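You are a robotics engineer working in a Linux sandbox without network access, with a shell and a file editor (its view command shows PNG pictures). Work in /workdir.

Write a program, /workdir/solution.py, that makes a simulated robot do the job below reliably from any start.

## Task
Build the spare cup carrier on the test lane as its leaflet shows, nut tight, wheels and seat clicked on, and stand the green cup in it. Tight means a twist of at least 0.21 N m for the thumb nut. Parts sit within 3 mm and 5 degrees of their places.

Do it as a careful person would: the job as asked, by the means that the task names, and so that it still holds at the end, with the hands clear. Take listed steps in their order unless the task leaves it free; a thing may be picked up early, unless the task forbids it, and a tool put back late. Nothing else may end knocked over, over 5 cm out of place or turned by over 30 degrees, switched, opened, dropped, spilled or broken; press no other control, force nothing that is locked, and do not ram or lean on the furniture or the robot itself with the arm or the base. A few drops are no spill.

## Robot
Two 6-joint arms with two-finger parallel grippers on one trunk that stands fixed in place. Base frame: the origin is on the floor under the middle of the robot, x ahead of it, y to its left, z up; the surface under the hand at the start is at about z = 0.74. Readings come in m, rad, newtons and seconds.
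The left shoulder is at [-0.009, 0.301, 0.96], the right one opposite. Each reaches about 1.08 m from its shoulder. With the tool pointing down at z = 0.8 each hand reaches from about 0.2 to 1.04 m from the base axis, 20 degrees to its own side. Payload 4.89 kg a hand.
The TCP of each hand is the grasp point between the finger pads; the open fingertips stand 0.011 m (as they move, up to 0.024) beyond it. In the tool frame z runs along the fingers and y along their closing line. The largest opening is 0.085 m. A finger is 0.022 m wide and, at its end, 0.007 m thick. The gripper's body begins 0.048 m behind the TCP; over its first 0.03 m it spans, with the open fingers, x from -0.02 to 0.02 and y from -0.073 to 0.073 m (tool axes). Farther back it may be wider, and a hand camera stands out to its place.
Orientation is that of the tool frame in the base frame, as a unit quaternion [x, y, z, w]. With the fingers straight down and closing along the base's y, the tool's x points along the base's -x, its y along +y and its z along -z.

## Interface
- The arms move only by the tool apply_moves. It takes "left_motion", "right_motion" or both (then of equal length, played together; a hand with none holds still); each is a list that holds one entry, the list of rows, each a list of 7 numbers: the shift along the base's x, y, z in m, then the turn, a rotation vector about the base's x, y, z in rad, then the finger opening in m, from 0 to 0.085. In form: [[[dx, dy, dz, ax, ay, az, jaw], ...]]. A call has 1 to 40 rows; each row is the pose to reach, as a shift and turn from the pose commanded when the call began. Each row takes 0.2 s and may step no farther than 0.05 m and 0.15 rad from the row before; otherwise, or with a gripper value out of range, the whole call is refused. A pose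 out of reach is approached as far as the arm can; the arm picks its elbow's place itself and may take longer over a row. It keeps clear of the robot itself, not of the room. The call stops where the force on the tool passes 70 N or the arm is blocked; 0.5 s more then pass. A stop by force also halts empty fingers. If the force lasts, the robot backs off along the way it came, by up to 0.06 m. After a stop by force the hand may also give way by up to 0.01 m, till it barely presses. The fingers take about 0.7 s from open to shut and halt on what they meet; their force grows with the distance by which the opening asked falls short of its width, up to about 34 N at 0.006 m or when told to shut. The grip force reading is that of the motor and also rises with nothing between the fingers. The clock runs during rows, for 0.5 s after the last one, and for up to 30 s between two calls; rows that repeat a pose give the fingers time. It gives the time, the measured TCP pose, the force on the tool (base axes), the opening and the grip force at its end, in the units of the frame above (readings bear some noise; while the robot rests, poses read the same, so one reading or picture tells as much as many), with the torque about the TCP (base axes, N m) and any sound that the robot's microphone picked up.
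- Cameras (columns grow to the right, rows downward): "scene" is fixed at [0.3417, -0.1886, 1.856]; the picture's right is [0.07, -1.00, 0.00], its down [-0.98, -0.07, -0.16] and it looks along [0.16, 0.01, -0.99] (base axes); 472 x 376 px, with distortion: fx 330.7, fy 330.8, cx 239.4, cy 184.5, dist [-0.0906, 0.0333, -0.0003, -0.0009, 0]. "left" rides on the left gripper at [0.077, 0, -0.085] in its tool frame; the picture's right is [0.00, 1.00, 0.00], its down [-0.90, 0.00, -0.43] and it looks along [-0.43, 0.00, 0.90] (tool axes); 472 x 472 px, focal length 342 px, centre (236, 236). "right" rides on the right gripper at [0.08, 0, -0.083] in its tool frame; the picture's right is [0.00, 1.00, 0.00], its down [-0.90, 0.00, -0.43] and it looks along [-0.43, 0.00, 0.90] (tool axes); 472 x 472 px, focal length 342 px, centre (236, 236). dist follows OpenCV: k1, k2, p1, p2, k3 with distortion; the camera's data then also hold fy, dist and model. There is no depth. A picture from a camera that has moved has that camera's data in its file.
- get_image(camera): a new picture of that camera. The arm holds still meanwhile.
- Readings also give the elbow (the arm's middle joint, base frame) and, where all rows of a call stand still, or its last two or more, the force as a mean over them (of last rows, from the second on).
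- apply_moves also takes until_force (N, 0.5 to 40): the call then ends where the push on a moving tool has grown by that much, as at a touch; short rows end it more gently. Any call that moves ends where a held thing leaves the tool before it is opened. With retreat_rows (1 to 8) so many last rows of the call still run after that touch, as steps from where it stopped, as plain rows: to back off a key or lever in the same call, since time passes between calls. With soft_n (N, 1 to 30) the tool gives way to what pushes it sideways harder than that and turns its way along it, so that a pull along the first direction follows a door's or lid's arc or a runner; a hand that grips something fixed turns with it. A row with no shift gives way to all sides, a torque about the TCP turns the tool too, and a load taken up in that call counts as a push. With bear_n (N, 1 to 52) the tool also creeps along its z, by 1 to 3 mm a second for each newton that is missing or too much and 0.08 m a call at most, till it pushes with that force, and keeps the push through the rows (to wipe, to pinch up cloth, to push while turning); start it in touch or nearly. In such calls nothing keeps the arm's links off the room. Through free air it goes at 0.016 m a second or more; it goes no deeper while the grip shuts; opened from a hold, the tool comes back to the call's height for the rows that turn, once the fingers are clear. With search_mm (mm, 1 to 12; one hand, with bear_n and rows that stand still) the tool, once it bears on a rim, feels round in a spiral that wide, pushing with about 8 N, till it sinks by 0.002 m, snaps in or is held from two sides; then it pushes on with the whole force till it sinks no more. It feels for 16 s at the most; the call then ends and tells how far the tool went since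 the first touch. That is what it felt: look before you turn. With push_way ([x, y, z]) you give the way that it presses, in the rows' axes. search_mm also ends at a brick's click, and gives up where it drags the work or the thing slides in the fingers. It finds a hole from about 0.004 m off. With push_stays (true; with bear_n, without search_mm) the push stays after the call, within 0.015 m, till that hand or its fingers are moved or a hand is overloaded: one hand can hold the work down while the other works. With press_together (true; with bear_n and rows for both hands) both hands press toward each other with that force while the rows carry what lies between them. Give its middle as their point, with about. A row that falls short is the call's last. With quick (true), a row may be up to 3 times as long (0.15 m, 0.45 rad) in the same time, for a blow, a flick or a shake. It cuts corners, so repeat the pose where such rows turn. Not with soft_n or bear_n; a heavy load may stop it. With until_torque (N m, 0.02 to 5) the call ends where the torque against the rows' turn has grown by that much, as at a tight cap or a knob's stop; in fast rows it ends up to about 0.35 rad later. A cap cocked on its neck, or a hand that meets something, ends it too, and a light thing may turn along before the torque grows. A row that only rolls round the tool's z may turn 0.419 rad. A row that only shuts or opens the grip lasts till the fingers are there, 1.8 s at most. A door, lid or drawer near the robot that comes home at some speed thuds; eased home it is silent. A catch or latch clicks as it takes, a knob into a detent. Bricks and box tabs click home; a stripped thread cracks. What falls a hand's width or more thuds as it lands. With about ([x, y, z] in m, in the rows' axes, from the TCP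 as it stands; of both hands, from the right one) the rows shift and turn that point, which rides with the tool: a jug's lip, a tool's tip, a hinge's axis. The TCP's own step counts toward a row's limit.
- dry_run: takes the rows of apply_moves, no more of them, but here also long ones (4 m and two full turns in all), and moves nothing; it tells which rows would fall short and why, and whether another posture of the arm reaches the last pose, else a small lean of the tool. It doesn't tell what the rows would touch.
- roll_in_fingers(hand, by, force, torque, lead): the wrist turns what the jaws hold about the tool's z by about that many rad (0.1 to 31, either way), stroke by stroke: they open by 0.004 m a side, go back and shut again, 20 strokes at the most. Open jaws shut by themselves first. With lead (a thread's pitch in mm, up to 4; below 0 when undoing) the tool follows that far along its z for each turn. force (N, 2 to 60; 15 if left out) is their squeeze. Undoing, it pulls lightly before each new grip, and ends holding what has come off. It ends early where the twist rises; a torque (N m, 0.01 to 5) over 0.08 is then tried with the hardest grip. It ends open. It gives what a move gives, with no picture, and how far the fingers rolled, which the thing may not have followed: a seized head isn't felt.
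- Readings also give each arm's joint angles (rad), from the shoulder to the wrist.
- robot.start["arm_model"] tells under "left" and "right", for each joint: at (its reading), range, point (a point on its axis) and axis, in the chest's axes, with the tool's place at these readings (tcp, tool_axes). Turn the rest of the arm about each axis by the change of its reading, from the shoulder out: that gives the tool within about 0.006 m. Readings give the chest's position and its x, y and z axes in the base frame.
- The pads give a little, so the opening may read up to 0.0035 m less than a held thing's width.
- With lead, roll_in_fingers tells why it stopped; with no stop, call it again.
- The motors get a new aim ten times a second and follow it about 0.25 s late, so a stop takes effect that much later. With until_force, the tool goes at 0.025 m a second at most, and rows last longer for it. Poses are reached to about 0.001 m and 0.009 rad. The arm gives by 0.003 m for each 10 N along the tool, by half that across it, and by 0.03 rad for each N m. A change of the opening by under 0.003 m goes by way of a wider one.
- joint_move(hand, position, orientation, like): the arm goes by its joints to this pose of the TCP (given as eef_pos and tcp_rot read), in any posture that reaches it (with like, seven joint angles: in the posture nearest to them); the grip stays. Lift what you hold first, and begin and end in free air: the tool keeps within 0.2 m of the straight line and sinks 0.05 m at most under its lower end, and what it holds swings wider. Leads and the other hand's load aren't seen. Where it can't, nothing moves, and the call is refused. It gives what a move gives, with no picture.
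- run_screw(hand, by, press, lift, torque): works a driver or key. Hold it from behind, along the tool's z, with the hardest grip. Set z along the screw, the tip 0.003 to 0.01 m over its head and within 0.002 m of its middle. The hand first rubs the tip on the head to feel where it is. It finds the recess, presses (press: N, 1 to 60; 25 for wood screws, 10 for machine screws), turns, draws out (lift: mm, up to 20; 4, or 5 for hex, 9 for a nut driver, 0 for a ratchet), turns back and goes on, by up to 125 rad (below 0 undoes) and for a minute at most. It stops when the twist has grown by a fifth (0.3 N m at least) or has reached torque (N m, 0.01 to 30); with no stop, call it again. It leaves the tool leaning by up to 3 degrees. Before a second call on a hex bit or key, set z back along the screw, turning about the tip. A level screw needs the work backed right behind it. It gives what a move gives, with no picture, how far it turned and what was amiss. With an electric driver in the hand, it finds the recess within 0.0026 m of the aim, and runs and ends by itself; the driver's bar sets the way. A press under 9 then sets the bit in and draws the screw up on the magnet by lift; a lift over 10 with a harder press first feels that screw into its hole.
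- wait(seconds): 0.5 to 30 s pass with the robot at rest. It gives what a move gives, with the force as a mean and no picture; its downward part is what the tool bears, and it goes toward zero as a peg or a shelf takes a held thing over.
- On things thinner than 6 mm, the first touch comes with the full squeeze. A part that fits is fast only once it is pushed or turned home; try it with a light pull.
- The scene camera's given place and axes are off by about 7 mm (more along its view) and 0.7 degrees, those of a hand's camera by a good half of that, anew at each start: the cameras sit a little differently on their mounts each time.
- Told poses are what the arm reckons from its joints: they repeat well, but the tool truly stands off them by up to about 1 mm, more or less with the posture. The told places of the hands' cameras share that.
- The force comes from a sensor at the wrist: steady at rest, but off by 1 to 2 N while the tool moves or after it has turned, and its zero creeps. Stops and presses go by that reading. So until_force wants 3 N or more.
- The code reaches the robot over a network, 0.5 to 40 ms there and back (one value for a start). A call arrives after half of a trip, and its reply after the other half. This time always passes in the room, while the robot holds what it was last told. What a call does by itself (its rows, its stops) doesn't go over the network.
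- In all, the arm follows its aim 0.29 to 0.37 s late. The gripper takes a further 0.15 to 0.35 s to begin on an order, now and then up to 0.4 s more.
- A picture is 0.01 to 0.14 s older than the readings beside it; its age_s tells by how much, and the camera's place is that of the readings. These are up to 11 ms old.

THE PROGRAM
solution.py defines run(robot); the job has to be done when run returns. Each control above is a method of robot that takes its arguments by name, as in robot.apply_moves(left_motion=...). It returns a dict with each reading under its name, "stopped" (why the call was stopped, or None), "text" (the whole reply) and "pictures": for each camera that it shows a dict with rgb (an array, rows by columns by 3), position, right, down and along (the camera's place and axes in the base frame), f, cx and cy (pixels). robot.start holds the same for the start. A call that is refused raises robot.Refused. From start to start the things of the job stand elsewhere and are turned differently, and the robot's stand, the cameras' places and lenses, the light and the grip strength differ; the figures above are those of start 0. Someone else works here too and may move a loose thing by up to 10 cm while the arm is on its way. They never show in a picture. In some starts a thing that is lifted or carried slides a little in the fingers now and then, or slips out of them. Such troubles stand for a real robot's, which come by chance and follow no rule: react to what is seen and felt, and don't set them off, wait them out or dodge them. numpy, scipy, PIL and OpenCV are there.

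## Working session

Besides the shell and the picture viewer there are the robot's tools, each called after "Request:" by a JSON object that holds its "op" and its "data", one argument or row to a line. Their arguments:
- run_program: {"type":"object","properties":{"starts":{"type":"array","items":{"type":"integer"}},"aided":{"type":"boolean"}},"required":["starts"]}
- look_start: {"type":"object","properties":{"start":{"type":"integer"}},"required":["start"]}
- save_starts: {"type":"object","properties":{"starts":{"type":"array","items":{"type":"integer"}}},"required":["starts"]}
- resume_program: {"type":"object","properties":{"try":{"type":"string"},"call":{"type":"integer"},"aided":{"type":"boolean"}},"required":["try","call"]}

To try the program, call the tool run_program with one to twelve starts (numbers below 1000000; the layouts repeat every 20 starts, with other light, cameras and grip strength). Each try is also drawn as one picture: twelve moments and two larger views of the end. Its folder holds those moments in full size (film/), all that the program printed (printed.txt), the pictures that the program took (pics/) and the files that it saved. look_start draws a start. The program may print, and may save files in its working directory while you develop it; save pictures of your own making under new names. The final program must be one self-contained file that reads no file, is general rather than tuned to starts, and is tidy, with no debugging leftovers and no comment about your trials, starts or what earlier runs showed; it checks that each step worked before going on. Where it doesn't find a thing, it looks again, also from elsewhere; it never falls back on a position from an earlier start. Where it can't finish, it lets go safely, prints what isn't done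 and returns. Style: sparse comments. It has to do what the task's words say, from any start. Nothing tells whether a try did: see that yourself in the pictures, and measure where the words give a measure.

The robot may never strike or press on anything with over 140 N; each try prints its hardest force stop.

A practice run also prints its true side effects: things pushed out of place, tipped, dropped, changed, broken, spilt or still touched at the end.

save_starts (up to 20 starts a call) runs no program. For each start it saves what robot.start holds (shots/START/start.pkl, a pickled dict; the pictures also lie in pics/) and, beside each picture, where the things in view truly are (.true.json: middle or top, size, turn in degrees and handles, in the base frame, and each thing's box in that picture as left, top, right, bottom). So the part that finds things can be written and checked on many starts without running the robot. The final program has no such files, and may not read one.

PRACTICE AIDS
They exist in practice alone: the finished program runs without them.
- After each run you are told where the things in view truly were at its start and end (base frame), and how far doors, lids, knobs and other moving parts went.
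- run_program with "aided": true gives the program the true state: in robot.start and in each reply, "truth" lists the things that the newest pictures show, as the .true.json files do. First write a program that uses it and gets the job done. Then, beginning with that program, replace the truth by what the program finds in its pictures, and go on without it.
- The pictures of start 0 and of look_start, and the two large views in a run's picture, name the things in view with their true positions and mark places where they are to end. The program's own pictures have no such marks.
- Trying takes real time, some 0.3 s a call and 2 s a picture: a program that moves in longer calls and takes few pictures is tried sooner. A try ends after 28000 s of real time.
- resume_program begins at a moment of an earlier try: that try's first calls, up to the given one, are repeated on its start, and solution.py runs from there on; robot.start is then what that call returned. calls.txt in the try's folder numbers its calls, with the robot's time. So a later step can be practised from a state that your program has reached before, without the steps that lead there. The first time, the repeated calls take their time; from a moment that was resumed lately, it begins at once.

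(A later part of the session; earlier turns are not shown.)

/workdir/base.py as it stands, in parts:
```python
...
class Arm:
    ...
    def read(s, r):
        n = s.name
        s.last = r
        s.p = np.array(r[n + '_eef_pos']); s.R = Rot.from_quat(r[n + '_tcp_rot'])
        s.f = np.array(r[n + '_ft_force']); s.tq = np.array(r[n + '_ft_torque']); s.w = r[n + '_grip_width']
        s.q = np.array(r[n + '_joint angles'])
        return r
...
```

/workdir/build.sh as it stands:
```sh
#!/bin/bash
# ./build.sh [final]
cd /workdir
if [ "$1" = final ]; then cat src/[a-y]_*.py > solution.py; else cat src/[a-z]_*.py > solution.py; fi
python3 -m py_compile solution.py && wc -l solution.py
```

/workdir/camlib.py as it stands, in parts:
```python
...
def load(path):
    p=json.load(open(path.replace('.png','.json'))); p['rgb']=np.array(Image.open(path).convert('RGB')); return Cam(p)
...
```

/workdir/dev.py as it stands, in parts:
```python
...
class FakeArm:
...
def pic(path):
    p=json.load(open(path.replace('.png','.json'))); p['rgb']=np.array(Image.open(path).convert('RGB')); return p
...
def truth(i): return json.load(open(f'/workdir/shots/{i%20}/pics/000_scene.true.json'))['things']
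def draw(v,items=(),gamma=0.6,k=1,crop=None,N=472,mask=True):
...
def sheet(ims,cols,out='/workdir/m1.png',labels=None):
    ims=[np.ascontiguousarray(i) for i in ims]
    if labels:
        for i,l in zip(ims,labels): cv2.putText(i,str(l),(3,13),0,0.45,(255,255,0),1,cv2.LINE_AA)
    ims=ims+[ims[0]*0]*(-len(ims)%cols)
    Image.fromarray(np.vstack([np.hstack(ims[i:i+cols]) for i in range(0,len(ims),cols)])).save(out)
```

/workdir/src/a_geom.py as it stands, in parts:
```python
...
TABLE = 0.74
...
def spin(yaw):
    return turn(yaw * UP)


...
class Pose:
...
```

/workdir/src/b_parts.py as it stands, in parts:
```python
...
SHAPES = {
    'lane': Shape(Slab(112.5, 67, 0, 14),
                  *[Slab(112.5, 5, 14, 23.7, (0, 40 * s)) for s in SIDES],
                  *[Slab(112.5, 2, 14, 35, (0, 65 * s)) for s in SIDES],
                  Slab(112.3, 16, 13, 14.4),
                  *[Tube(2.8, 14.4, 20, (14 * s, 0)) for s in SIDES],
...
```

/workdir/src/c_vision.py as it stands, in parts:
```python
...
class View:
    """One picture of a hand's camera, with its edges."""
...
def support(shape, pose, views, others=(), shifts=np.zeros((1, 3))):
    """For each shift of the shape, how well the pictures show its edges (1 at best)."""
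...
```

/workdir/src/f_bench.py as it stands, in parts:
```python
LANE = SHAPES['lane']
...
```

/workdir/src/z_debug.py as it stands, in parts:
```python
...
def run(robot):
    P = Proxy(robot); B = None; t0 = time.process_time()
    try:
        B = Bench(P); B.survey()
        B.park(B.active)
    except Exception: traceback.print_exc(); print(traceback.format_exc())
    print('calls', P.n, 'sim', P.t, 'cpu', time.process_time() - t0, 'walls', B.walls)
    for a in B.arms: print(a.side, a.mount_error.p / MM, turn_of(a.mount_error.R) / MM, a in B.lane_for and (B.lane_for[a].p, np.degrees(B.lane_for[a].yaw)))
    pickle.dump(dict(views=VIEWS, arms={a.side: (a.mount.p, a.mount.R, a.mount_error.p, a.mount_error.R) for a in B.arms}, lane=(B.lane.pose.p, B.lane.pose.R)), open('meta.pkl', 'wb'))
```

Request:
{"op": "run_program", "data": {
  "starts": [0,2,5],
  "aided": true
}}

```text
start 0: the program ran to its end; ended at 86 s after 56 calls; force stops 0; side effects: none; picture: runs/009_start0/film.png
truly, at the start (base frame, m): belt clamp middle [0.518, -0.436, 0.761], turned 54.0 degrees; carrier sled middle [0.383, 0.128, 0.761], turned -124.0 degrees; drum seal middle [0.723, -0.013, 0.752], turned -83.0 degrees; carrier drum middle [0.74, 0.245, 0.759], turned -139.0 degrees; ballast weight middle [0.496, -0.137, 0.751], turned -125.0 degrees; sensor slug middle [0.595, -0.409, 0.753], turned 137.0 degrees; ballast weight middle [0.43, -0.435, 0.751], turned 8.0 degrees; sensor slug middle [0.359, -0.475, 0.753], turned 48.0 degrees; test cup middle [0.704, -0.361, 0.793], turned 147.0 degrees; guide wheel middle [0.866, -0.394, 0.747], turned -52.0 degrees; guide wheel middle [0.392, -0.042, 0.747], turned 163.0 degrees; guide wheel middle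 [0.713, -0.475, 0.747], turned 23.0 degrees; guide wheel middle [0.819, -0.353, 0.747], turned -7.0 degrees; thumb nut middle [0.445, -0.27, 0.747], turned 50.0 degrees; cup seat middle [0.712, -0.187, 0.754], turned 93.0 degrees; seal rest middle [0.723, -0.013, 0.745], turned -83.0 degrees
truly, at the end (base frame, m): belt clamp middle [0.518, -0.436, 0.761], turned 54.0 degrees; carrier sled middle [0.383, 0.128, 0.761], turned -124.0 degrees; drum seal middle [0.723, -0.013, 0.752], turned -83.0 degrees; carrier drum middle [0.74, 0.245, 0.759], turned -139.0 degrees; ballast weight middle [0.496, -0.137, 0.751], turned -125.0 degrees; sensor slug middle [0.595, -0.409, 0.753], turned 137.0 degrees; ballast weight middle [0.43, -0.435, 0.751], turned 8.0 degrees; sensor slug middle [0.359, -0.475, 0.753], turned 48.0 degrees; test cup middle [0.704, -0.361, 0.793], turned 147.0 degrees; guide wheel middle [0.866, -0.394, 0.747], turned -52.0 degrees; guide wheel middle [0.392, -0.042, 0.747], turned 163.0 degrees; guide wheel middle [0.713, -0.475, 0.747], turned 23.0 degrees; guide wheel middle [0.819, -0.353, 0.747], turned -7.0 degrees; thumb nut middle [0.445, -0.27, 0.747], turned 50.0 degrees; cup seat middle [0.712, -0.187, 0.754], turned 93.0 degrees; orange valve cap middle [0.512, 0.42, 0.756], turned 90.0 degrees
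solution.py:740: RuntimeWarning: invalid value encountered in arccos
  cost = 2.5 * (np.arccos(-ray[2]) - slant) ** 2 + steer * angle_between(R, like) + 8 * extra
calls 56 sim 85.6 cpu 16.172217967999998 walls [(array([ 0.3511, -0.5871,  0.74  ]), array([ 0.0082, -1.    , -0.    ]))]
left [-2.3575  0.3829 -6.7574] [-1.0209  4.5323  3.8501] (array([ 0.5828, -0.0891,  0.74  ]), np.float64(90.2935567288381))
right [-1.0862  9.8405  4.9454] [ 5.6465 -0.3305 -9.3126] (array([ 0.582 , -0.0904,  0.74  ]), np.float64(90.30084774917854))

start 2: the program ran to its end; ended at 83 s after 56 calls; force stops 0; side effects: none; picture: runs/009_start2/film.png
truly, at the start (base frame, m): belt clamp middle [0.751, -0.303, 0.761], turned 93.0 degrees; carrier sled middle [0.769, 0.156, 0.761], turned -40.0 degrees; drum seal middle [0.964, -0.092, 0.752], turned -113.0 degrees; carrier drum middle [0.941, 0.143, 0.759], turned 88.0 degrees; ballast weight middle [0.703, -0.344, 0.751], turned -166.0 degrees; sensor slug middle [0.633, -0.182, 0.753], turned 86.0 degrees; ballast weight middle [0.853, -0.423, 0.751], turned -28.0 degrees; sensor slug middle [0.748, -0.08, 0.753], turned 76.0 degrees; test cup middle [1.035, -0.445, 0.793], turned -52.0 degrees; guide wheel middle [0.697, -0.441, 0.747], turned -20.0 degrees; guide wheel middle [0.66, -0.119, 0.747], turned 52.0 degrees; guide wheel middle [0.745, -0.039, 0.747], turned -52.0 degrees; guide wheel middle [0.692, -0.167, 0.747], turned -29.0 degrees; thumb nut middle [0.895, -0.493, 0.747], turned 177.0 degrees; cup seat middle [0.929, -0.265, 0.754], turned 120.0 degrees; orange valve cap middle [0.762, 0.42, 0.756], turned 90.0 degrees
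truly, at the end (base frame, m): belt clamp middle [0.751, -0.303, 0.761], turned 93.0 degrees; carrier sled middle [0.769, 0.156, 0.761], turned -40.0 degrees; drum seal middle [0.964, -0.092, 0.752], turned -113.0 degrees; carrier drum middle [0.941, 0.143, 0.759], turned 88.0 degrees; ballast weight middle [0.703, -0.344, 0.751], turned -166.0 degrees; sensor slug middle [0.633, -0.182, 0.753], turned 86.0 degrees; ballast weight middle [0.853, -0.423, 0.751], turned -28.0 degrees; sensor slug middle [0.748, -0.08, 0.753], turned 76.0 degrees; test cup middle [1.035, -0.445, 0.793], turned -52.0 degrees; guide wheel middle [0.697, -0.441, 0.747], turned -20.0 degrees; guide wheel middle [0.66, -0.119, 0.747], turned 52.0 degrees; guide wheel middle [0.745, -0.039, 0.747], turned -52.0 degrees; guide wheel middle [0.692, -0.167, 0.747], turned -29.0 degrees; thumb nut middle [0.895, -0.493, 0.747], turned 177.0 degrees; cup seat middle [0.929, -0.265, 0.754], turned 120.0 degrees
solution.py:740: RuntimeWarning: invalid value encountered in arccos
  cost = 2.5 * (np.arccos(-ray[2]) - slant) ** 2 + steer * angle_between(R, like) + 8 * extra
calls 56 sim 82.8 cpu 16.239152620000002 walls [(array([ 0.6728, -0.5875,  0.74  ]), array([-0.0008, -1.    , -0.    ]))]
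left [ 3.5905 -0.2925  0.4035] [-5.8216  5.6356 -2.1281] (array([ 0.832 , -0.0901,  0.74  ]), np.float64(89.79105747383605))
right [-4.9252 -2.0363 -1.4056] [-8.2869  7.189  -3.4368] (array([ 0.8344, -0.0908,  0.74  ]), np.float64(90.04230105363615))

start 5: the program ran to its end; ended at 89 s after 56 calls; force stops 0; side effects: none; picture: runs/009_start5/film.png
truly, at the start (base frame, m): belt clamp middle [0.465, -0.45, 0.761], turned 118.0 degrees; carrier sled middle [0.55, 0.199, 0.761], turned -16.0 degrees; drum seal middle [0.772, 0.034, 0.752], turned -79.0 degrees; carrier drum middle [0.763, 0.298, 0.759], turned -77.0 degrees; ballast weight middle [0.733, -0.115, 0.751], turned 78.0 degrees; sensor slug middle [0.554, -0.526, 0.753], turned 118.0 degrees; ballast weight middle [0.49, -0.054, 0.751], turned -72.0 degrees; sensor slug middle [0.841, -0.344, 0.753], turned 17.0 degrees; test cup middle [0.745, -0.473, 0.793], turned -64.0 degrees; guide wheel middle [0.457, -0.138, 0.747], turned -85.0 degrees; guide wheel middle [0.574, -0.452, 0.747], turned -3.0 degrees; guide wheel middle [0.513, -0.223, 0.747], turned 6.0 degrees; guide wheel middle [0.719, -0.183, 0.747], turned -122.0 degrees; thumb nut middle [0.57, -0.332, 0.747], turned -177.0 degrees; cup seat middle [0.707, -0.298, 0.754], turned 90.0 degrees; seal rest middle [0.772, 0.034, 0.745], turned -79.0 degrees
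truly, at the end (base frame, m): belt clamp middle [0.465, -0.45, 0.761], turned 118.0 degrees; carrier sled middle [0.55, 0.199, 0.761], turned -16.0 degrees; drum seal middle [0.772, 0.034, 0.752], turned -79.0 degrees; carrier drum middle [0.763, 0.298, 0.759], turned -77.0 degrees; ballast weight middle [0.733, -0.115, 0.751], turned 78.0 degrees; sensor slug middle [0.554, -0.526, 0.753], turned 118.0 degrees; ballast weight middle [0.49, -0.054, 0.751], turned -72.0 degrees; sensor slug middle [0.841, -0.344, 0.753], turned 17.0 degrees; test cup middle [0.745, -0.473, 0.793], turned -64.0 degrees; guide wheel middle [0.457, -0.138, 0.747], turned -85.0 degrees; guide wheel middle [0.574, -0.452, 0.747], turned -3.0 degrees; guide wheel middle [0.513, -0.223, 0.747], turned 6.0 degrees; guide wheel middle [0.719, -0.183, 0.747], turned -122.0 degrees; thumb nut middle [0.57, -0.332, 0.747], turned -177.0 degrees; cup seat middle [0.707, -0.298, 0.754], turned 90.0 degrees; orange valve cap middle [0.562, 0.42, 0.756], turned 90.0 degrees
solution.py:740: RuntimeWarning: invalid value encountered in arccos
  cost = 2.5 * (np.arccos(-ray[2]) - slant) ** 2 + steer * angle_between(R, like) + 8 * extra
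calls 56 sim 88.8 cpu 16.964944908 walls [(array([ 0.9905, -0.5908,  0.74  ]), array([-0.0138, -0.9999, -0.    ]))]
left [ 1.9029 -1.3519  1.0897] [ 2.9274 -2.0692 -9.6482] (array([ 0.6319, -0.0899,  0.74  ]), np.float64(89.9626722978146))
right [1.1069 1.1993 6.1221] [ 0.5672 -3.5199 -0.1565] (array([ 0.6332, -0.0899,  0.74  ]), np.float64(89.65840841019738))
```

```bash
cd /workdir; sed -i 's/cost = 2.5 \* (np.arccos(-ray\[2\]) - slant)/cost = 2.5 * (np.arccos(min(-ray[2], 1)) - slant)/' src/f_bench.py; ls runs/009_start0; cat >> dev.py <<'E'
NAMES={'belt clamp':'clamp','carrier sled':'sled','drum seal':'seal','carrier drum':'drum','ballast weight':'weight','sensor slug':'slug','test cup':'cup','guide wheel':'wheel','thumb nut':'nut','cup seat':'seat'}
def load_run(d,upto=10**9,pick=None):
    m=pickle.load(open(d+'/meta.pkl','rb')); arms={}
    for side,(p,R,ep,eR) in m['arms'].items():
        a=FakeArm.__new__(FakeArm); a.mount=Pose(p,R); a.mount_error=Pose(ep,eR); a.calibrated=True; a.side=side; arms[side]=a
    vs=[]
    for n,side,w,tr in m['views']:
        if n>upto or (pick is not None and n not in pick): continue
        arms[side].width=w; v=View(pic(f'{d}/pics/{n:03d}_{side}.png'),arms[side]); v.n=n; v.truth=tr; vs.append(v)
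    return vs,Pose(*m['lane']),m
def true_pose(t): return Pose([*t['centre'][:2],TABLE+0.01*(t['name']=='drum seal')],spin(np.radians(t['yaw'])))
E
cat > t5.py <<'E'
from dev import *
vs,lane,m=load_run(sys.argv[1]); i=int(sys.argv[1].split('start')[1])
sheet([draw(v,[(LANE,lane)]+[(SHAPES[NAMES[t['name']]],true_pose(t)) for t in truth(i) if t['name'] in NAMES][:0],k=0.66) for v in vs],6,labels=[f'{v.n} {v.arm.side} {support(LANE,lane,[v])[0]:.2f}' for v in vs])
E
python3 t5.py runs/009_start2
```

```text
calls.txt
film
film.png
meta.pkl
pics
printed.txt
solution.pyTraceback (most recent call last):
  File "/workdir/t5.py", line 2, in <module>
    vs,lane,m=load_run(sys.argv[1]); i=int(sys.argv[1].split('start')[1])
              ~~~~~~~~^^^^^^^^^^^^^
  File "/workdir/dev.py", line 44, in load_run
    arms[side].width=w; v=View(pic(f'{d}/pics/{n:03d}_{side}.png'),arms[side]); v.n=n; v.truth=tr; vs.append(v)
                               ~~~^^^^^^^^^^^^^^^^^^^^^^^^^^^^^^^^
  File "/workdir/dev.py", line 12, in pic
    p=json.load(open(path.replace('.png','.json'))); p['rgb']=np.array(Image.open(path).convert('RGB')); return p
                ~~~~^^^^^^^^^^^^^^^^^^^^^^^^^^^^^^
FileNotFoundError: [Errno 2] No such file or directory: 'runs/009_start2/pics/002_left.json'
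```

View /workdir/m1.png

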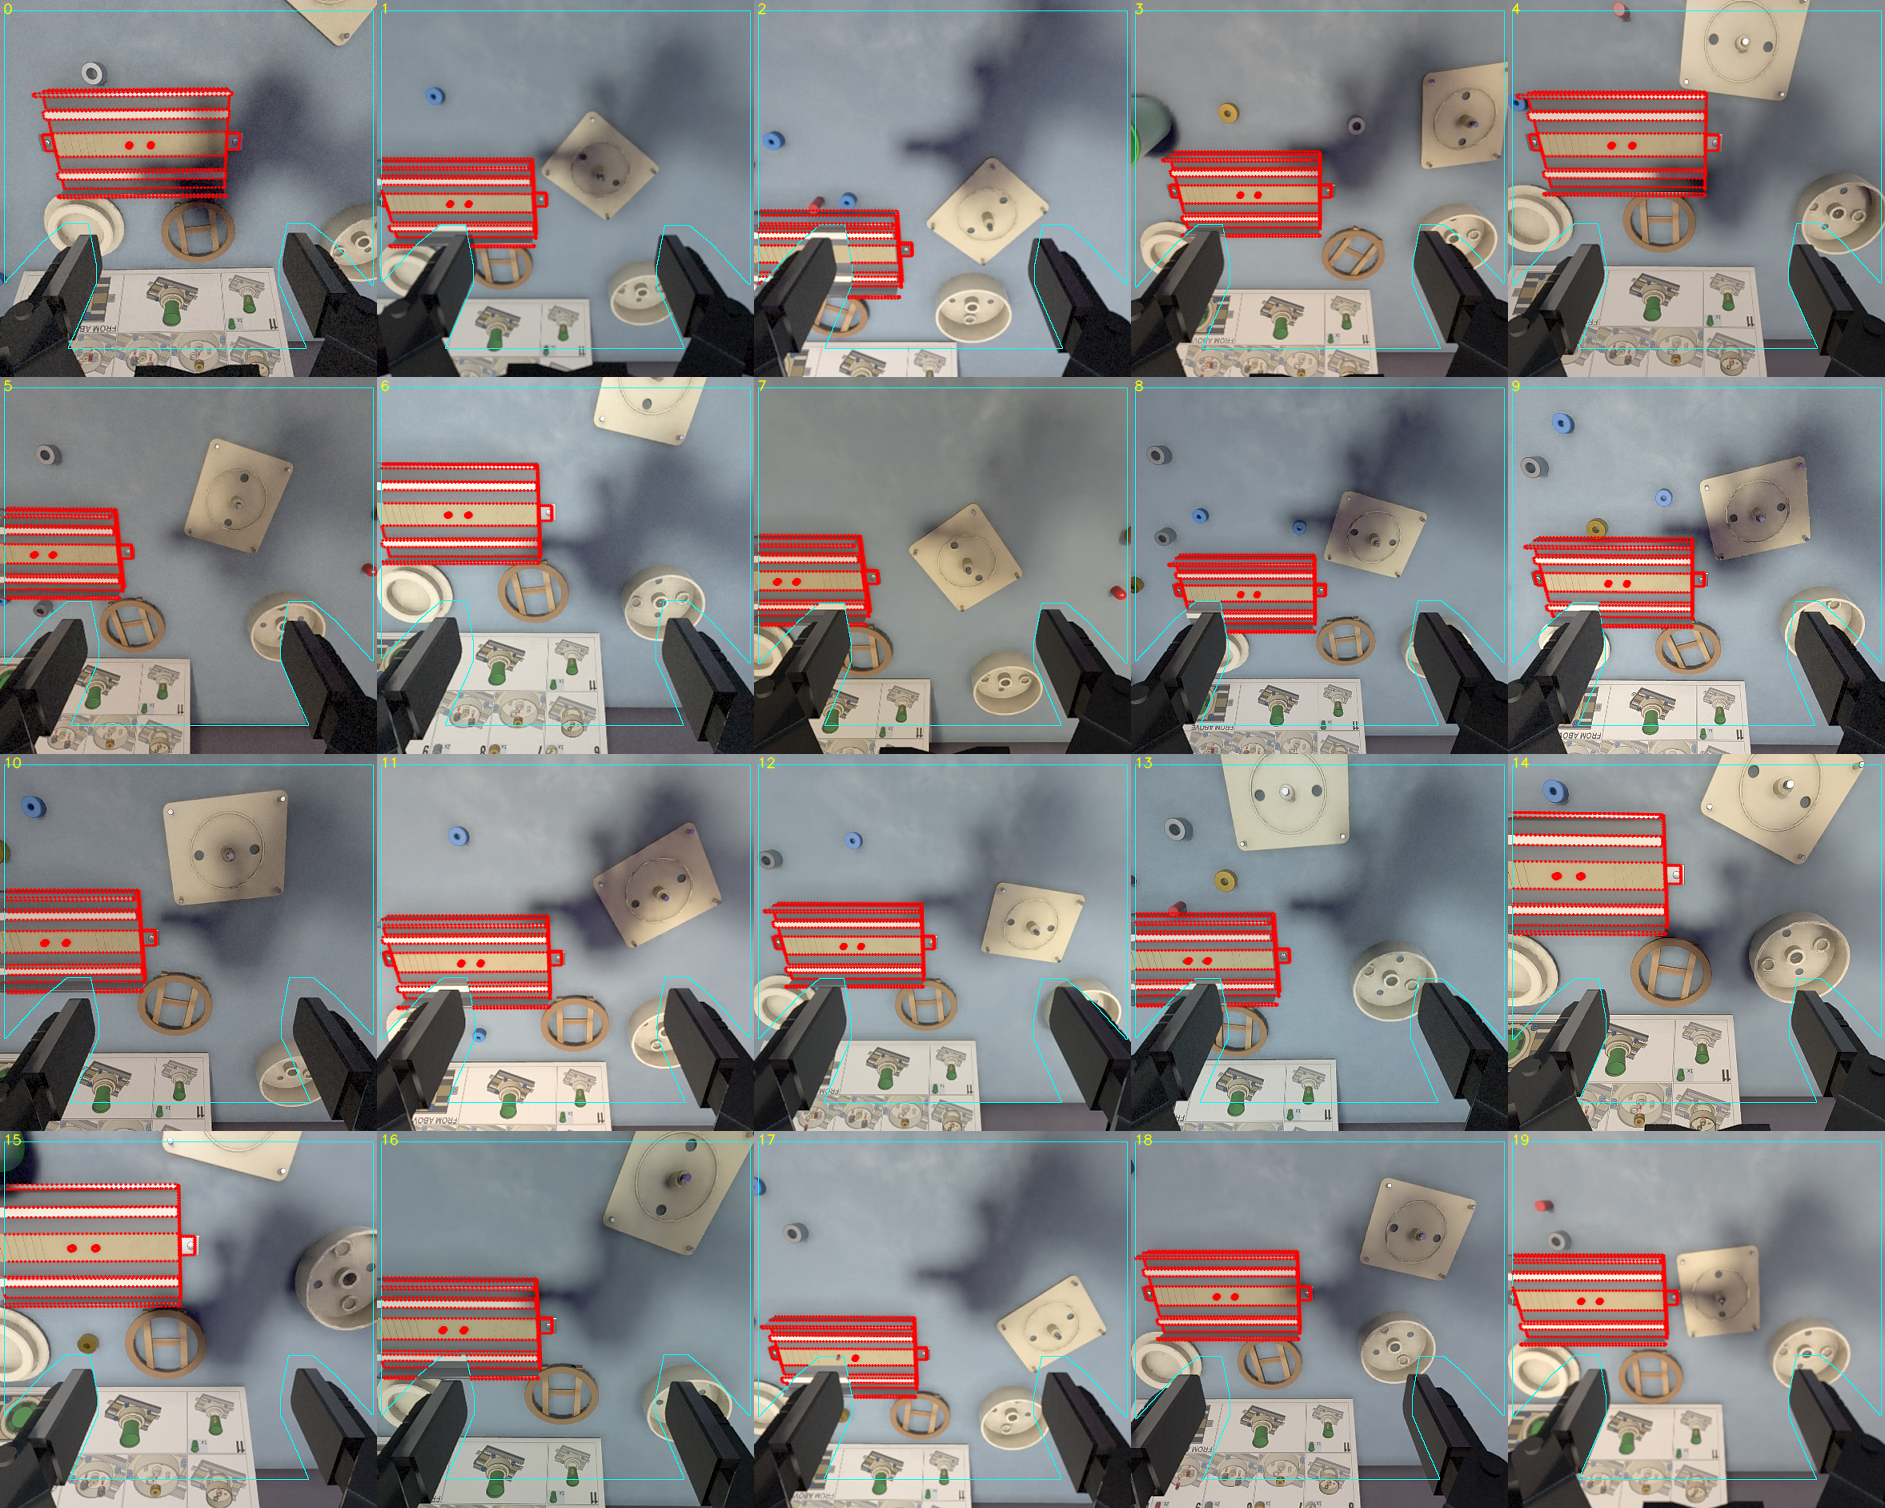

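```bash
cd /workdir; ls runs/009_start2/pics | tr '\n' ' '; head -5 runs/009_start2/calls.txt; python3 -c "
import pickle; m=pickle.load(open('runs/009_start2/meta.pkl','rb')); print([(v[0],v[1]) for v in m['views']])"
```

```text
000_left.json 000_left.png 000_right.json 000_right.png 000_scene.json 000_scene.png 003_left.json 003_left.png 005_left.json 005_left.png 008_left.json 008_left.png 010_left.json 010_left.png 013_left.json 013_left.png 015_left.json 015_left.png 018_left.json 018_left.png 020_left.json 020_left.png 022_left.json 022_left.png 025_left.json 025_left.png 027_left.json 027_left.png 030_left.json 030_left.png 032_left.json 032_left.png 036_right.json 036_right.png 039_right.json 039_right.png 041_right.json 041_right.png 043_right.json 043_right.png 046_right.json 046_right.png 048_right.json 048_right.png 051_right.json 051_right.png 053_right.json 053_right.png 056_right.json 056_right.png 058_right.json 058_right.png 061_right.json 061_right.png 063_right.json 063_right.png 066_right.json 066_right.png 068_right.json 068_right.png 1 5.8 s apply_moves
2 5.8 s get_image
3 8.7 s apply_moves
4 8.7 s get_image
5 11.8 s apply_moves
[(0, 'left'), (0, 'right'), (2, 'left'), (4, 'left'), (6, 'left'), (8, 'left'), (10, 'left'), (12, 'left'), (14, 'left'), (16, 'left'), (18, 'left'), (20, 'left'), (22, 'left'), (24, 'left'), (26, 'left'), (29, 'right'), (31, 'right'), (33, 'right'), (35, 'right'), (37, 'right'), (39, 'right'), (41, 'right'), (43, 'right'), (45, 'right'), (47, 'right'), (49, 'right'), (51, 'right'), (53, 'right'), (55, 'right')]
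```

```bash
cd /workdir; python3 - <<'E'
s=open('dev.py').read()
s=s.replace("""    for n,side,w,tr in m['views']:
""","""    files=[f for f in sorted(glob.glob(d+'/pics/*.png'),key=lambda f:(int(f.split('/')[-1].split('_')[0]),f)) if 'scene' not in f]
    for n,((_,side,w,tr),f) in enumerate(zip(m['views'],files)):
""").replace("View(pic(f'{d}/pics/{n:03d}_{side}.png'),arms[side])","View(pic(f),arms[side])")
open('dev.py','w').write(s)
E
python3 t5.py runs/009_start2
```

```text
(no output)
```

View /workdir/m1.png

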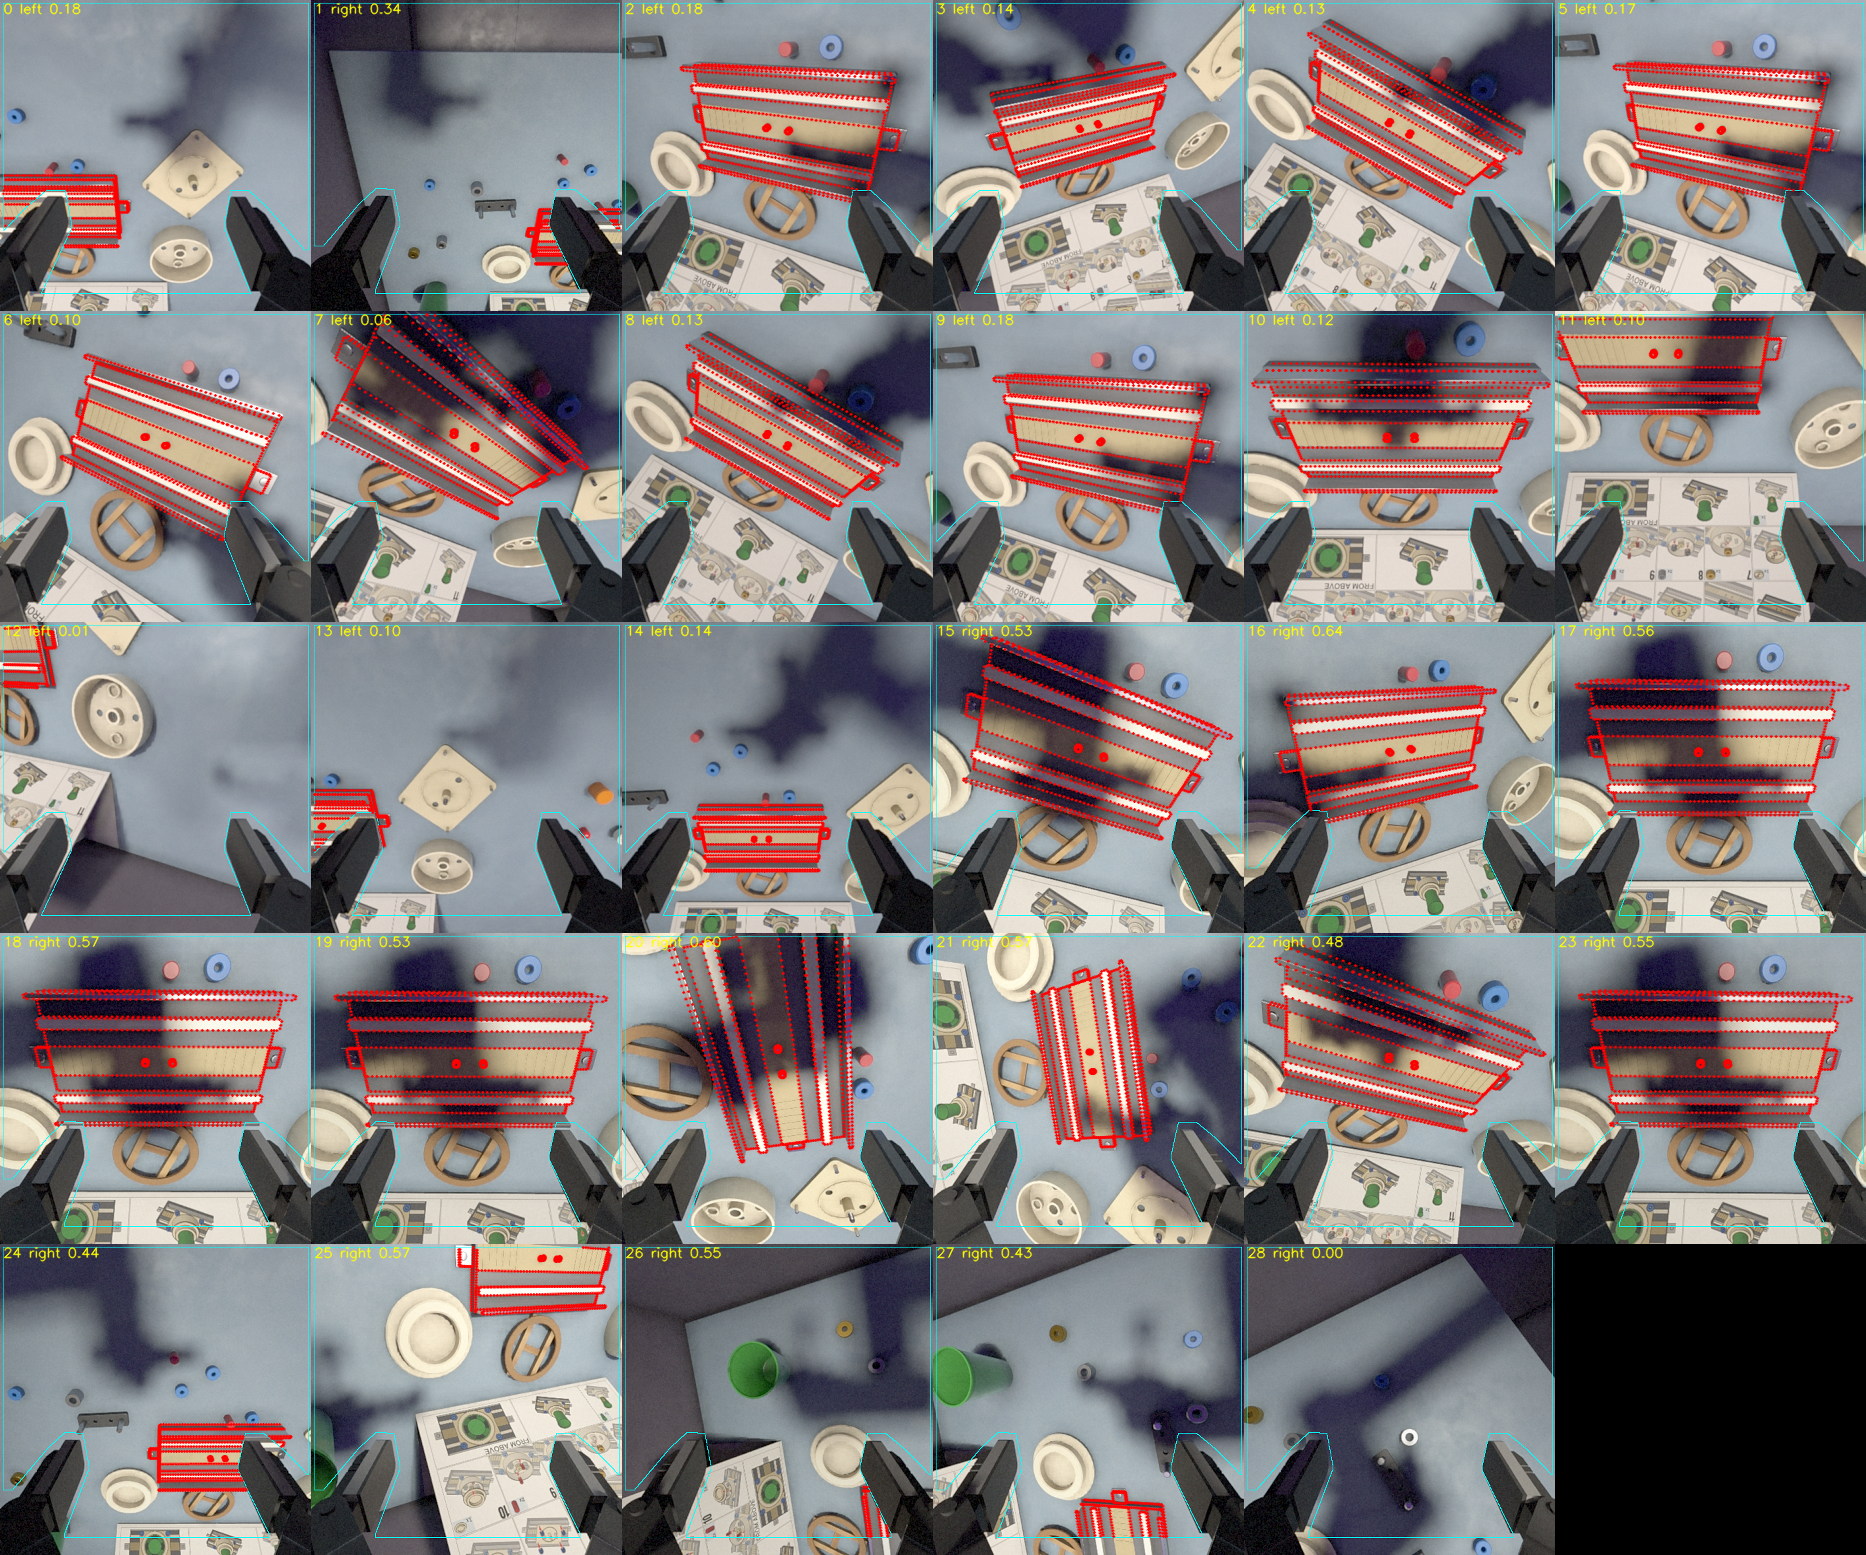

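```bash
cd /workdir; sed -i "s/, 'walls', B.walls)/)/" src/z_debug.py; ./build.sh
```

```text
856 solution.py
```

Request:
{"op": "run_program", "data": {
  "starts": [2,4,6,9,11,15]
}}

```text
start 2: the program ran to its end; ended at 114 s after 60 calls; force stops 0; side effects: none; picture: runs/010_start2/film.png
truly, at the start (base frame, m): belt clamp middle [0.751, -0.303, 0.761], turned 93.0 degrees; carrier sled middle [0.769, 0.156, 0.761], turned -40.0 degrees; drum seal middle [0.964, -0.092, 0.752], turned -113.0 degrees; carrier drum middle [0.941, 0.143, 0.759], turned 88.0 degrees; ballast weight middle [0.703, -0.344, 0.751], turned -166.0 degrees; sensor slug middle [0.633, -0.182, 0.753], turned 86.0 degrees; ballast weight middle [0.853, -0.423, 0.751], turned -28.0 degrees; sensor slug middle [0.748, -0.08, 0.753], turned 76.0 degrees; test cup middle [1.035, -0.445, 0.793], turned -52.0 degrees; guide wheel middle [0.697, -0.441, 0.747], turned -20.0 degrees; guide wheel middle [0.66, -0.119, 0.747], turned 52.0 degrees; guide wheel middle [0.745, -0.039, 0.747], turned -52.0 degrees; guide wheel middle [0.692, -0.167, 0.747], turned -29.0 degrees; thumb nut middle [0.895, -0.493, 0.747], turned 177.0 degrees; cup seat middle [0.929, -0.265, 0.754], turned 120.0 degrees; orange valve cap middle [0.762, 0.42, 0.756], turned 90.0 degrees
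truly, at the end (base frame, m): belt clamp middle [0.751, -0.303, 0.761], turned 93.0 degrees; carrier sled middle [0.769, 0.156, 0.761], turned -40.0 degrees; drum seal middle [0.964, -0.092, 0.752], turned -113.0 degrees; carrier drum middle [0.941, 0.143, 0.759], turned 88.0 degrees; ballast weight middle [0.703, -0.344, 0.751], turned -166.0 degrees; sensor slug middle [0.633, -0.182, 0.753], turned 86.0 degrees; ballast weight middle [0.853, -0.423, 0.751], turned -28.0 degrees; sensor slug middle [0.748, -0.08, 0.753], turned 76.0 degrees; test cup middle [1.035, -0.445, 0.793], turned -52.0 degrees; guide wheel middle [0.697, -0.441, 0.747], turned -20.0 degrees; guide wheel middle [0.66, -0.119, 0.747], turned 52.0 degrees; guide wheel middle [0.745, -0.039, 0.747], turned -52.0 degrees; guide wheel middle [0.692, -0.167, 0.747], turned -29.0 degrees; thumb nut middle [0.895, -0.493, 0.747], turned 177.0 degrees; cup seat middle [0.929, -0.265, 0.754], turned 120.0 degrees
calls 60 sim 114.0 cpu 16.405947545
left [ 3.9898 -0.3617 -0.1939] [-5.2002  5.4307 -4.6466] (array([ 0.8317, -0.0898,  0.74  ]), np.float64(89.9473681248713))
right [-2.8706 -1.0804 -3.4216] [-5.5639 -0.5962 -4.7705] (array([ 0.8339, -0.0912,  0.74  ]), np.float64(89.92640186499543))

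start 4: the program ran to its end; ended at 107 s after 57 calls; force stops 0; side effects: none; picture: runs/010_start4/film.png
truly, at the start (base frame, m): belt clamp middle [0.625, -0.575, 0.761], turned -16.0 degrees; carrier sled middle [0.459, 0.014, 0.761], turned 83.0 degrees; drum seal middle [0.708, -0.097, 0.752], turned -91.0 degrees; carrier drum middle [0.688, 0.175, 0.759], turned 167.0 degrees; ballast weight middle [0.55, -0.346, 0.751], turned -65.0 degrees; sensor slug middle [0.382, -0.415, 0.753], turned 6.0 degrees; ballast weight middle [0.489, -0.465, 0.751], turned 162.0 degrees; sensor slug middle [0.427, -0.124, 0.753], turned -68.0 degrees; test cup middle [0.714, -0.48, 0.793], turned 19.0 degrees; guide wheel middle [0.379, -0.491, 0.747], turned -97.0 degrees; guide wheel middle [0.314, -0.518, 0.747], turned 49.0 degrees; guide wheel middle [0.527, -0.27, 0.747], turned 157.0 degrees; guide wheel middle [0.57, -0.446, 0.747], turned 121.0 degrees; thumb nut middle [0.495, -0.321, 0.747], turned -115.0 degrees; cup seat middle [0.707, -0.297, 0.754], turned 73.0 degrees; seal rest middle [0.708, -0.097, 0.745], turned -91.0 degrees
truly, at the end (base frame, m): belt clamp middle [0.625, -0.575, 0.761], turned -16.0 degrees; carrier sled middle [0.459, 0.014, 0.761], turned 83.0 degrees; drum seal middle [0.708, -0.097, 0.752], turned -91.0 degrees; carrier drum middle [0.688, 0.175, 0.759], turned 167.0 degrees; ballast weight middle [0.55, -0.346, 0.751], turned -65.0 degrees; sensor slug middle [0.382, -0.415, 0.753], turned 6.0 degrees; ballast weight middle [0.489, -0.465, 0.751], turned 162.0 degrees; sensor slug middle [0.427, -0.124, 0.753], turned -68.0 degrees; test cup middle [0.714, -0.48, 0.793], turned 19.0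 degrees; guide wheel middle [0.379, -0.491, 0.747], turned -97.0 degrees; guide wheel middle [0.314, -0.518, 0.747], turned 49.0 degrees; guide wheel middle [0.527, -0.27, 0.747], turned 157.0 degrees; guide wheel middle [0.57, -0.446, 0.747], turned 121.0 degrees; thumb nut middle [0.495, -0.321, 0.747], turned -115.0 degrees; cup seat middle [0.707, -0.297, 0.754], turned 73.0 degrees; orange valve cap middle [0.512, 0.37, 0.756], turned 90.0 degrees
calls 57 sim 107.3 cpu 17.543045223
left [-0.1611 -3.3316 -4.9373] [ 4.4709  1.1341 -4.6756] (array([ 0.5825, -0.1397,  0.74  ]), np.float64(90.25338127313911))
right [ -2.4158  -2.976  -11.3056] [ 0.3213 -4.0174 -2.6501] (array([ 0.5818, -0.1374,  0.74  ]), np.float64(89.69118828895967))

start 6: the program ran to its end; ended at 110 s after 56 calls; force stops 0; side effects: none; picture: runs/010_start6/film.png
truly, at the start (base frame, m): belt clamp middle [0.613, -0.416, 0.761], turned -167.0 degrees; carrier sled middle [0.416, 0.166, 0.761], turned 168.0 degrees; drum seal middle [0.712, 0.009, 0.752], turned -82.0 degrees; carrier drum middle [0.726, 0.214, 0.759], turned -173.0 degrees; ballast weight middle [0.753, -0.315, 0.751], turned -70.0 degrees; sensor slug middle [0.646, -0.501, 0.753], turned 158.0 degrees; ballast weight middle [0.337, -0.364, 0.751], turned -73.0 degrees; sensor slug middle [0.458, -0.188, 0.753], turned 141.0 degrees; test cup middle [0.551, -0.51, 0.793], turned 15.0 degrees; guide wheel middle [0.611, -0.325, 0.747], turned -100.0 degrees; guide wheel middle [0.44, -0.324, 0.747], turned -18.0 degrees; guide wheel middle [0.726, -0.452, 0.747], turned 102.0 degrees; guide wheel middle [0.51, -0.323, 0.747], turned -102.0 degrees; thumb nut middle [0.553, -0.269, 0.747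], turned -71.0 degrees; cup seat middle [0.712, -0.185, 0.754], turned 85.0 degrees; seal rest middle [0.712, 0.009, 0.745], turned -82.0 degrees
truly, at the end (base frame, m): belt clamp middle [0.613, -0.416, 0.761], turned -167.0 degrees; carrier sled middle [0.416, 0.166, 0.761], turned 168.0 degrees; drum seal middle [0.712, 0.009, 0.752], turned -82.0 degrees; carrier drum middle [0.726, 0.214, 0.759], turned -173.0 degrees; ballast weight middle [0.753, -0.315, 0.751], turned -70.0 degrees; sensor slug middle [0.646, -0.501, 0.753], turned 158.0 degrees; ballast weight middle [0.337, -0.364, 0.751], turned -73.0 degrees; sensor slug middle [0.458, -0.188, 0.753], turned 141.0 degrees; test cup middle [0.551, -0.51, 0.793], turned 15.0 degrees; guide wheel middle [0.611, -0.325, 0.747], turned -100.0 degrees; guide wheel middle [0.44, -0.324, 0.747], turned -18.0 degrees; guide wheel middle [0.726, -0.452, 0.747], turned 102.0 degrees; guide wheel middle [0.51, -0.323, 0.747], turned -102.0 degrees; thumb nut middle [0.553, -0.269, 0.747], turned -71.0 degrees; cup seat middle [0.712, -0.185, 0.754], turned 85.0 degrees; orange valve cap middle [0.512, 0.42, 0.756], turned 90.0 degrees
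calls 56 sim 110.0 cpu 17.743685197
left [2.1216 0.1453 5.6863] [ 2.0194 -4.718  -4.1748] (array([ 0.5817, -0.0897,  0.74  ]), np.float64(90.26528288291499))
right [-0.1622  2.4284  2.333 ] [-4.9778  0.9296 -0.7151] (array([ 0.581 , -0.0907,  0.74  ]), np.float64(90.37533289915532))

start 9: the program ran to its end; ended at 108 s after 57 calls; force stops 0; side effects: none; picture: runs/010_start9/film.png
truly, at the start (base frame, m): belt clamp middle [0.643, -0.592, 0.761], turned 163.0 degrees; carrier sled middle [0.575, 0.012, 0.761], turned -76.0 degrees; drum seal middle [0.815, -0.085, 0.752], turned -71.0 degrees; carrier drum middle [0.754, 0.129, 0.759], turned 58.0 degrees; ballast weight middle [0.517, -0.277, 0.751], turned -68.0 degrees; sensor slug middle [0.479, -0.327, 0.753], turned 114.0 degrees; ballast weight middle [0.584, -0.482, 0.751], turned 151.0 degrees; sensor slug middle [0.694, -0.378, 0.753], turned -64.0 degrees; test cup middle [0.87, -0.564, 0.793], turned 4.0 degrees; guide wheel middle [0.555, -0.115, 0.747], turned -142.0 degrees; guide wheel middle [0.468, -0.232, 0.747], turned 131.0 degrees; guide wheel middle [0.775, -0.525, 0.747], turned 171.0 degrees; guide wheel middle [0.716, -0.529, 0.747], turned -1.0 degrees; thumb nut middle [0.599, -0.211, 0.747], turned 20.0 degrees; cup seat middle [0.813, -0.283, 0.754], turned 89.0 degrees; seal rest middle [0.815, -0.085, 0.745], turned -71.0 degrees
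truly, at the end (base frame, m): carrier sled middle [0.575, 0.012, 0.761], turned -76.0 degrees; drum seal middle [0.815, -0.085, 0.752], turned -71.0 degrees; carrier drum middle [0.754, 0.129, 0.759], turned 58.0 degrees; ballast weight middle [0.517, -0.277, 0.751], turned -68.0 degrees; sensor slug middle [0.479, -0.327, 0.753], turned 114.0 degrees; ballast weight middle [0.584, -0.482, 0.751], turned 151.0 degrees; sensor slug middle [0.694, -0.378, 0.753], turned -64.0 degrees; test cup middle [0.87, -0.564, 0.793], turned 4.0 degrees; guide wheel middle [0.555, -0.115, 0.747], turned -142.0 degrees; guide wheel middle [0.468, -0.232, 0.747], turned 131.0 degrees; guide wheel middle [0.775, -0.525, 0.747], turned 171.0 degrees; guide wheel middle [0.716, -0.529, 0.747], turned -1.0 degrees; thumb nut middle [0.599, -0.211, 0.747], turned 20.0 degrees; cup seat middle [0.813, -0.283, 0.754], turned 89.0 degrees; orange valve cap middle [0.612, 0.32, 0.756], turned 90.0 degrees
calls 57 sim 108.1 cpu 17.161540701
left [-1.1289  2.1454 -0.6861] [ 4.9232 -1.2657 -6.6788] (array([ 0.6816, -0.1896,  0.74  ]), np.float64(90.10778921844903))
right [ 0.2152  1.7281 -0.902 ] [ 2.9414 -6.6483 -3.7443] (array([ 0.6815, -0.1897,  0.74  ]), np.float64(90.47417969200892))

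start 11: the program ran to its end; ended at 13 s after 3 calls; force stops 0; side effects: none; picture: runs/010_start11/film.png
truly, at the start (base frame, m): belt clamp middle [0.616, -0.346, 0.761], turned 109.0 degrees; carrier sled middle [0.58, 0.171, 0.761], turned 121.0 degrees; drum seal middle [0.805, 0.063, 0.752], turned -90.0 degrees; carrier drum middle [0.815, 0.214, 0.759], turned 78.0 degrees; ballast weight middle [0.688, -0.503, 0.751], turned -171.0 degrees; sensor slug middle [0.762, -0.427, 0.753], turned -87.0 degrees; ballast weight middle [0.567, -0.447, 0.751], turned -141.0 degrees; sensor slug middle [0.568, -0.217, 0.753], turned -57.0 degrees; test cup middle [0.95, -0.413, 0.793], turned -32.0 degrees; guide wheel middle [0.51, -0.081, 0.747], turned 30.0 degrees; guide wheel middle [0.734, -0.549, 0.747], turned -3.0 degrees; guide wheel middle [0.829, -0.101, 0.747], turned 48.0 degrees; guide wheel middle [0.499, -0.207, 0.747], turned 99.0 degrees; thumb nut middle [0.739, -0.335, 0.747], turned -144.0 degrees; cup seat middle [0.822, -0.195, 0.754], turned 90.0 degrees; seal rest middle [0.805, 0.063, 0.745], turned -90.0 degrees
truly, at the end (base frame, m): belt clamp middle [0.616, -0.346, 0.761], turned 109.0 degrees; carrier sled middle [0.58, 0.171, 0.761], turned 121.0 degrees; drum seal middle [0.805, 0.063, 0.752], turned -90.0 degrees; carrier drum middle [0.815, 0.214, 0.759], turned 78.0 degrees; ballast weight middle [0.688, -0.503, 0.751], turned -171.0 degrees; sensor slug middle [0.762, -0.427, 0.753], turned -87.0 degrees; ballast weight middle [0.567, -0.447, 0.751], turned -141.0 degrees; sensor slug middle [0.568, -0.217, 0.753], turned -57.0 degrees; test cup middle [0.95, -0.413, 0.793], turned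 -32.0 degrees; guide wheel middle [0.51, -0.081, 0.747], turned 30.0 degrees; guide wheel middle [0.734, -0.549, 0.747], turned -3.0 degrees; guide wheel middle [0.829, -0.101, 0.747], turned 48.0 degrees; guide wheel middle [0.499, -0.207, 0.747], turned 99.0 degrees; thumb nut middle [0.739, -0.335, 0.747], turned -144.0 degrees; cup seat middle [0.822, -0.195, 0.754], turned 90.0 degrees; seal rest middle [0.805, 0.063, 0.745], turned -90.0 degrees
Traceback (most recent call last):
  File "solution.py", line 851, in run
    B = Bench(P); B.survey()
                  ~~~~~~~~^^
  File "solution.py", line 823, in survey
    self.calibrate(arm)
    ~~~~~~~~~~~~~~^^^^^
  File "solution.py", line 794, in calibrate
    view = self.look_at(arm, middle, 0.23, attitude(heading + twist, lean), steer=6, unlike=self.views[-1:])
  File "solution.py", line 751, in look_at
    arm.move(poses)
    ~~~~~~~~^^^^^^^
  File "solution.py", line 504, in move
    raise Trouble(f'the {self.side} arm did not get through ({self.stopped})')
<run_path>.Trouble: the left arm did not get through (None)
Traceback (most recent call last):
  File "solution.py", line 851, in run
    B = Bench(P); B.survey()
                  ~~~~~~~~^^
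  File "solution.py", line 823, in survey
    self.calibrate(arm)
    ~~~~~~~~~~~~~~^^^^^
  File "solution.py", line 794, in calibrate
    view = self.look_at(arm, middle, 0.23, attitude(heading + twist, lean), steer=6, unlike=self.views[-1:])
  File "solution.py", line 751, in look_at
    arm.move(poses)
    ~~~~~~~~^^^^^^^
  File "solution.py", line 504, in move
    raise Trouble(f'the {self.side} arm did not get through ({self.stopped})')
<run_path>.Trouble: the left arm did not get through (None)

calls 3 sim 13.0 cpu 6.983649659
left [0. 0. 0.] [0. 0. 0.] False
right [0. 0. 0.] [0. 0. 0.] False

start 15: the program ran to its end; ended at 112 s after 57 calls; force stops 0; side effects: none; picture: runs/010_start15/film.png
truly, at the start (base frame, m): belt clamp middle [0.643, -0.355, 0.761], turned 121.0 degrees; carrier sled middle [0.491, 0.086, 0.761], turned -103.0 degrees; drum seal middle [0.769, 0.001, 0.752], turned -89.0 degrees; carrier drum middle [0.671, 0.232, 0.759], turned 110.0 degrees; ballast weight middle [0.41, -0.492, 0.751], turned 97.0 degrees; sensor slug middle [0.504, -0.076, 0.753], turned 19.0 degrees; ballast weight middle [0.665, -0.273, 0.751], turned -146.0 degrees; sensor slug middle [0.74, -0.476, 0.753], turned -12.0 degrees; test cup middle [0.521, -0.17, 0.793], turned -64.0 degrees; guide wheel middle [0.503, -0.259, 0.747], turned -65.0 degrees; guide wheel middle [0.508, -0.403, 0.747], turned 80.0 degrees; guide wheel middle [0.566, -0.287, 0.747], turned 112.0 degrees; guide wheel middle [0.711, -0.423, 0.747], turned 97.0 degrees; thumb nut middle [0.768, -0.11, 0.747], turned -130.0 degrees; cup seat middle [0.772, -0.229, 0.754], turned 92.0 degrees; seal rest middle [0.769, 0.001, 0.745], turned -89.0 degrees
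truly, at the end (base frame, m): belt clamp middle [0.643, -0.355, 0.761], turned 121.0 degrees; carrier sled middle [0.491, 0.086, 0.761], turned -103.0 degrees; drum seal middle [0.769, 0.001, 0.752], turned -89.0 degrees; carrier drum middle [0.671, 0.232, 0.759], turned 110.0 degrees; ballast weight middle [0.41, -0.492, 0.751], turned 97.0 degrees; sensor slug middle [0.504, -0.076, 0.753], turned 19.0 degrees; ballast weight middle [0.665, -0.273, 0.751], turned -146.0 degrees; sensor slug middle [0.74, -0.476, 0.753], turned -12.0 degrees; test cup middle [0.521, -0.17, 0.793], turned -64.0 degrees; guide wheel middle [0.503, -0.259, 0.747], turned -65.0 degrees; guide wheel middle [0.508, -0.403, 0.747], turned 80.0 degrees; guide wheel middle [0.566, -0.287, 0.747], turned 112.0 degrees; guide wheel middle [0.711, -0.423, 0.747], turned 97.0 degrees; thumb nut middle [0.768, -0.11, 0.747], turned -130.0 degrees; cup seat middle [0.772, -0.229, 0.754], turned 92.0 degrees; orange valve cap middle [0.562, 0.42, 0.756], turned 90.0 degrees
calls 57 sim 111.6 cpu 18.226778714
left [-1.8801  0.2631  1.085 ] [-0.5787 -2.2875  0.1553] (array([ 0.6319, -0.0902,  0.74  ]), np.float64(90.1716873564994))
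right [ 0.3996 -2.3271 -3.5819] [ 4.7558  5.1476 -2.0703] (array([ 0.6307, -0.0895,  0.74  ]), np.float64(90.34130749331352))
```

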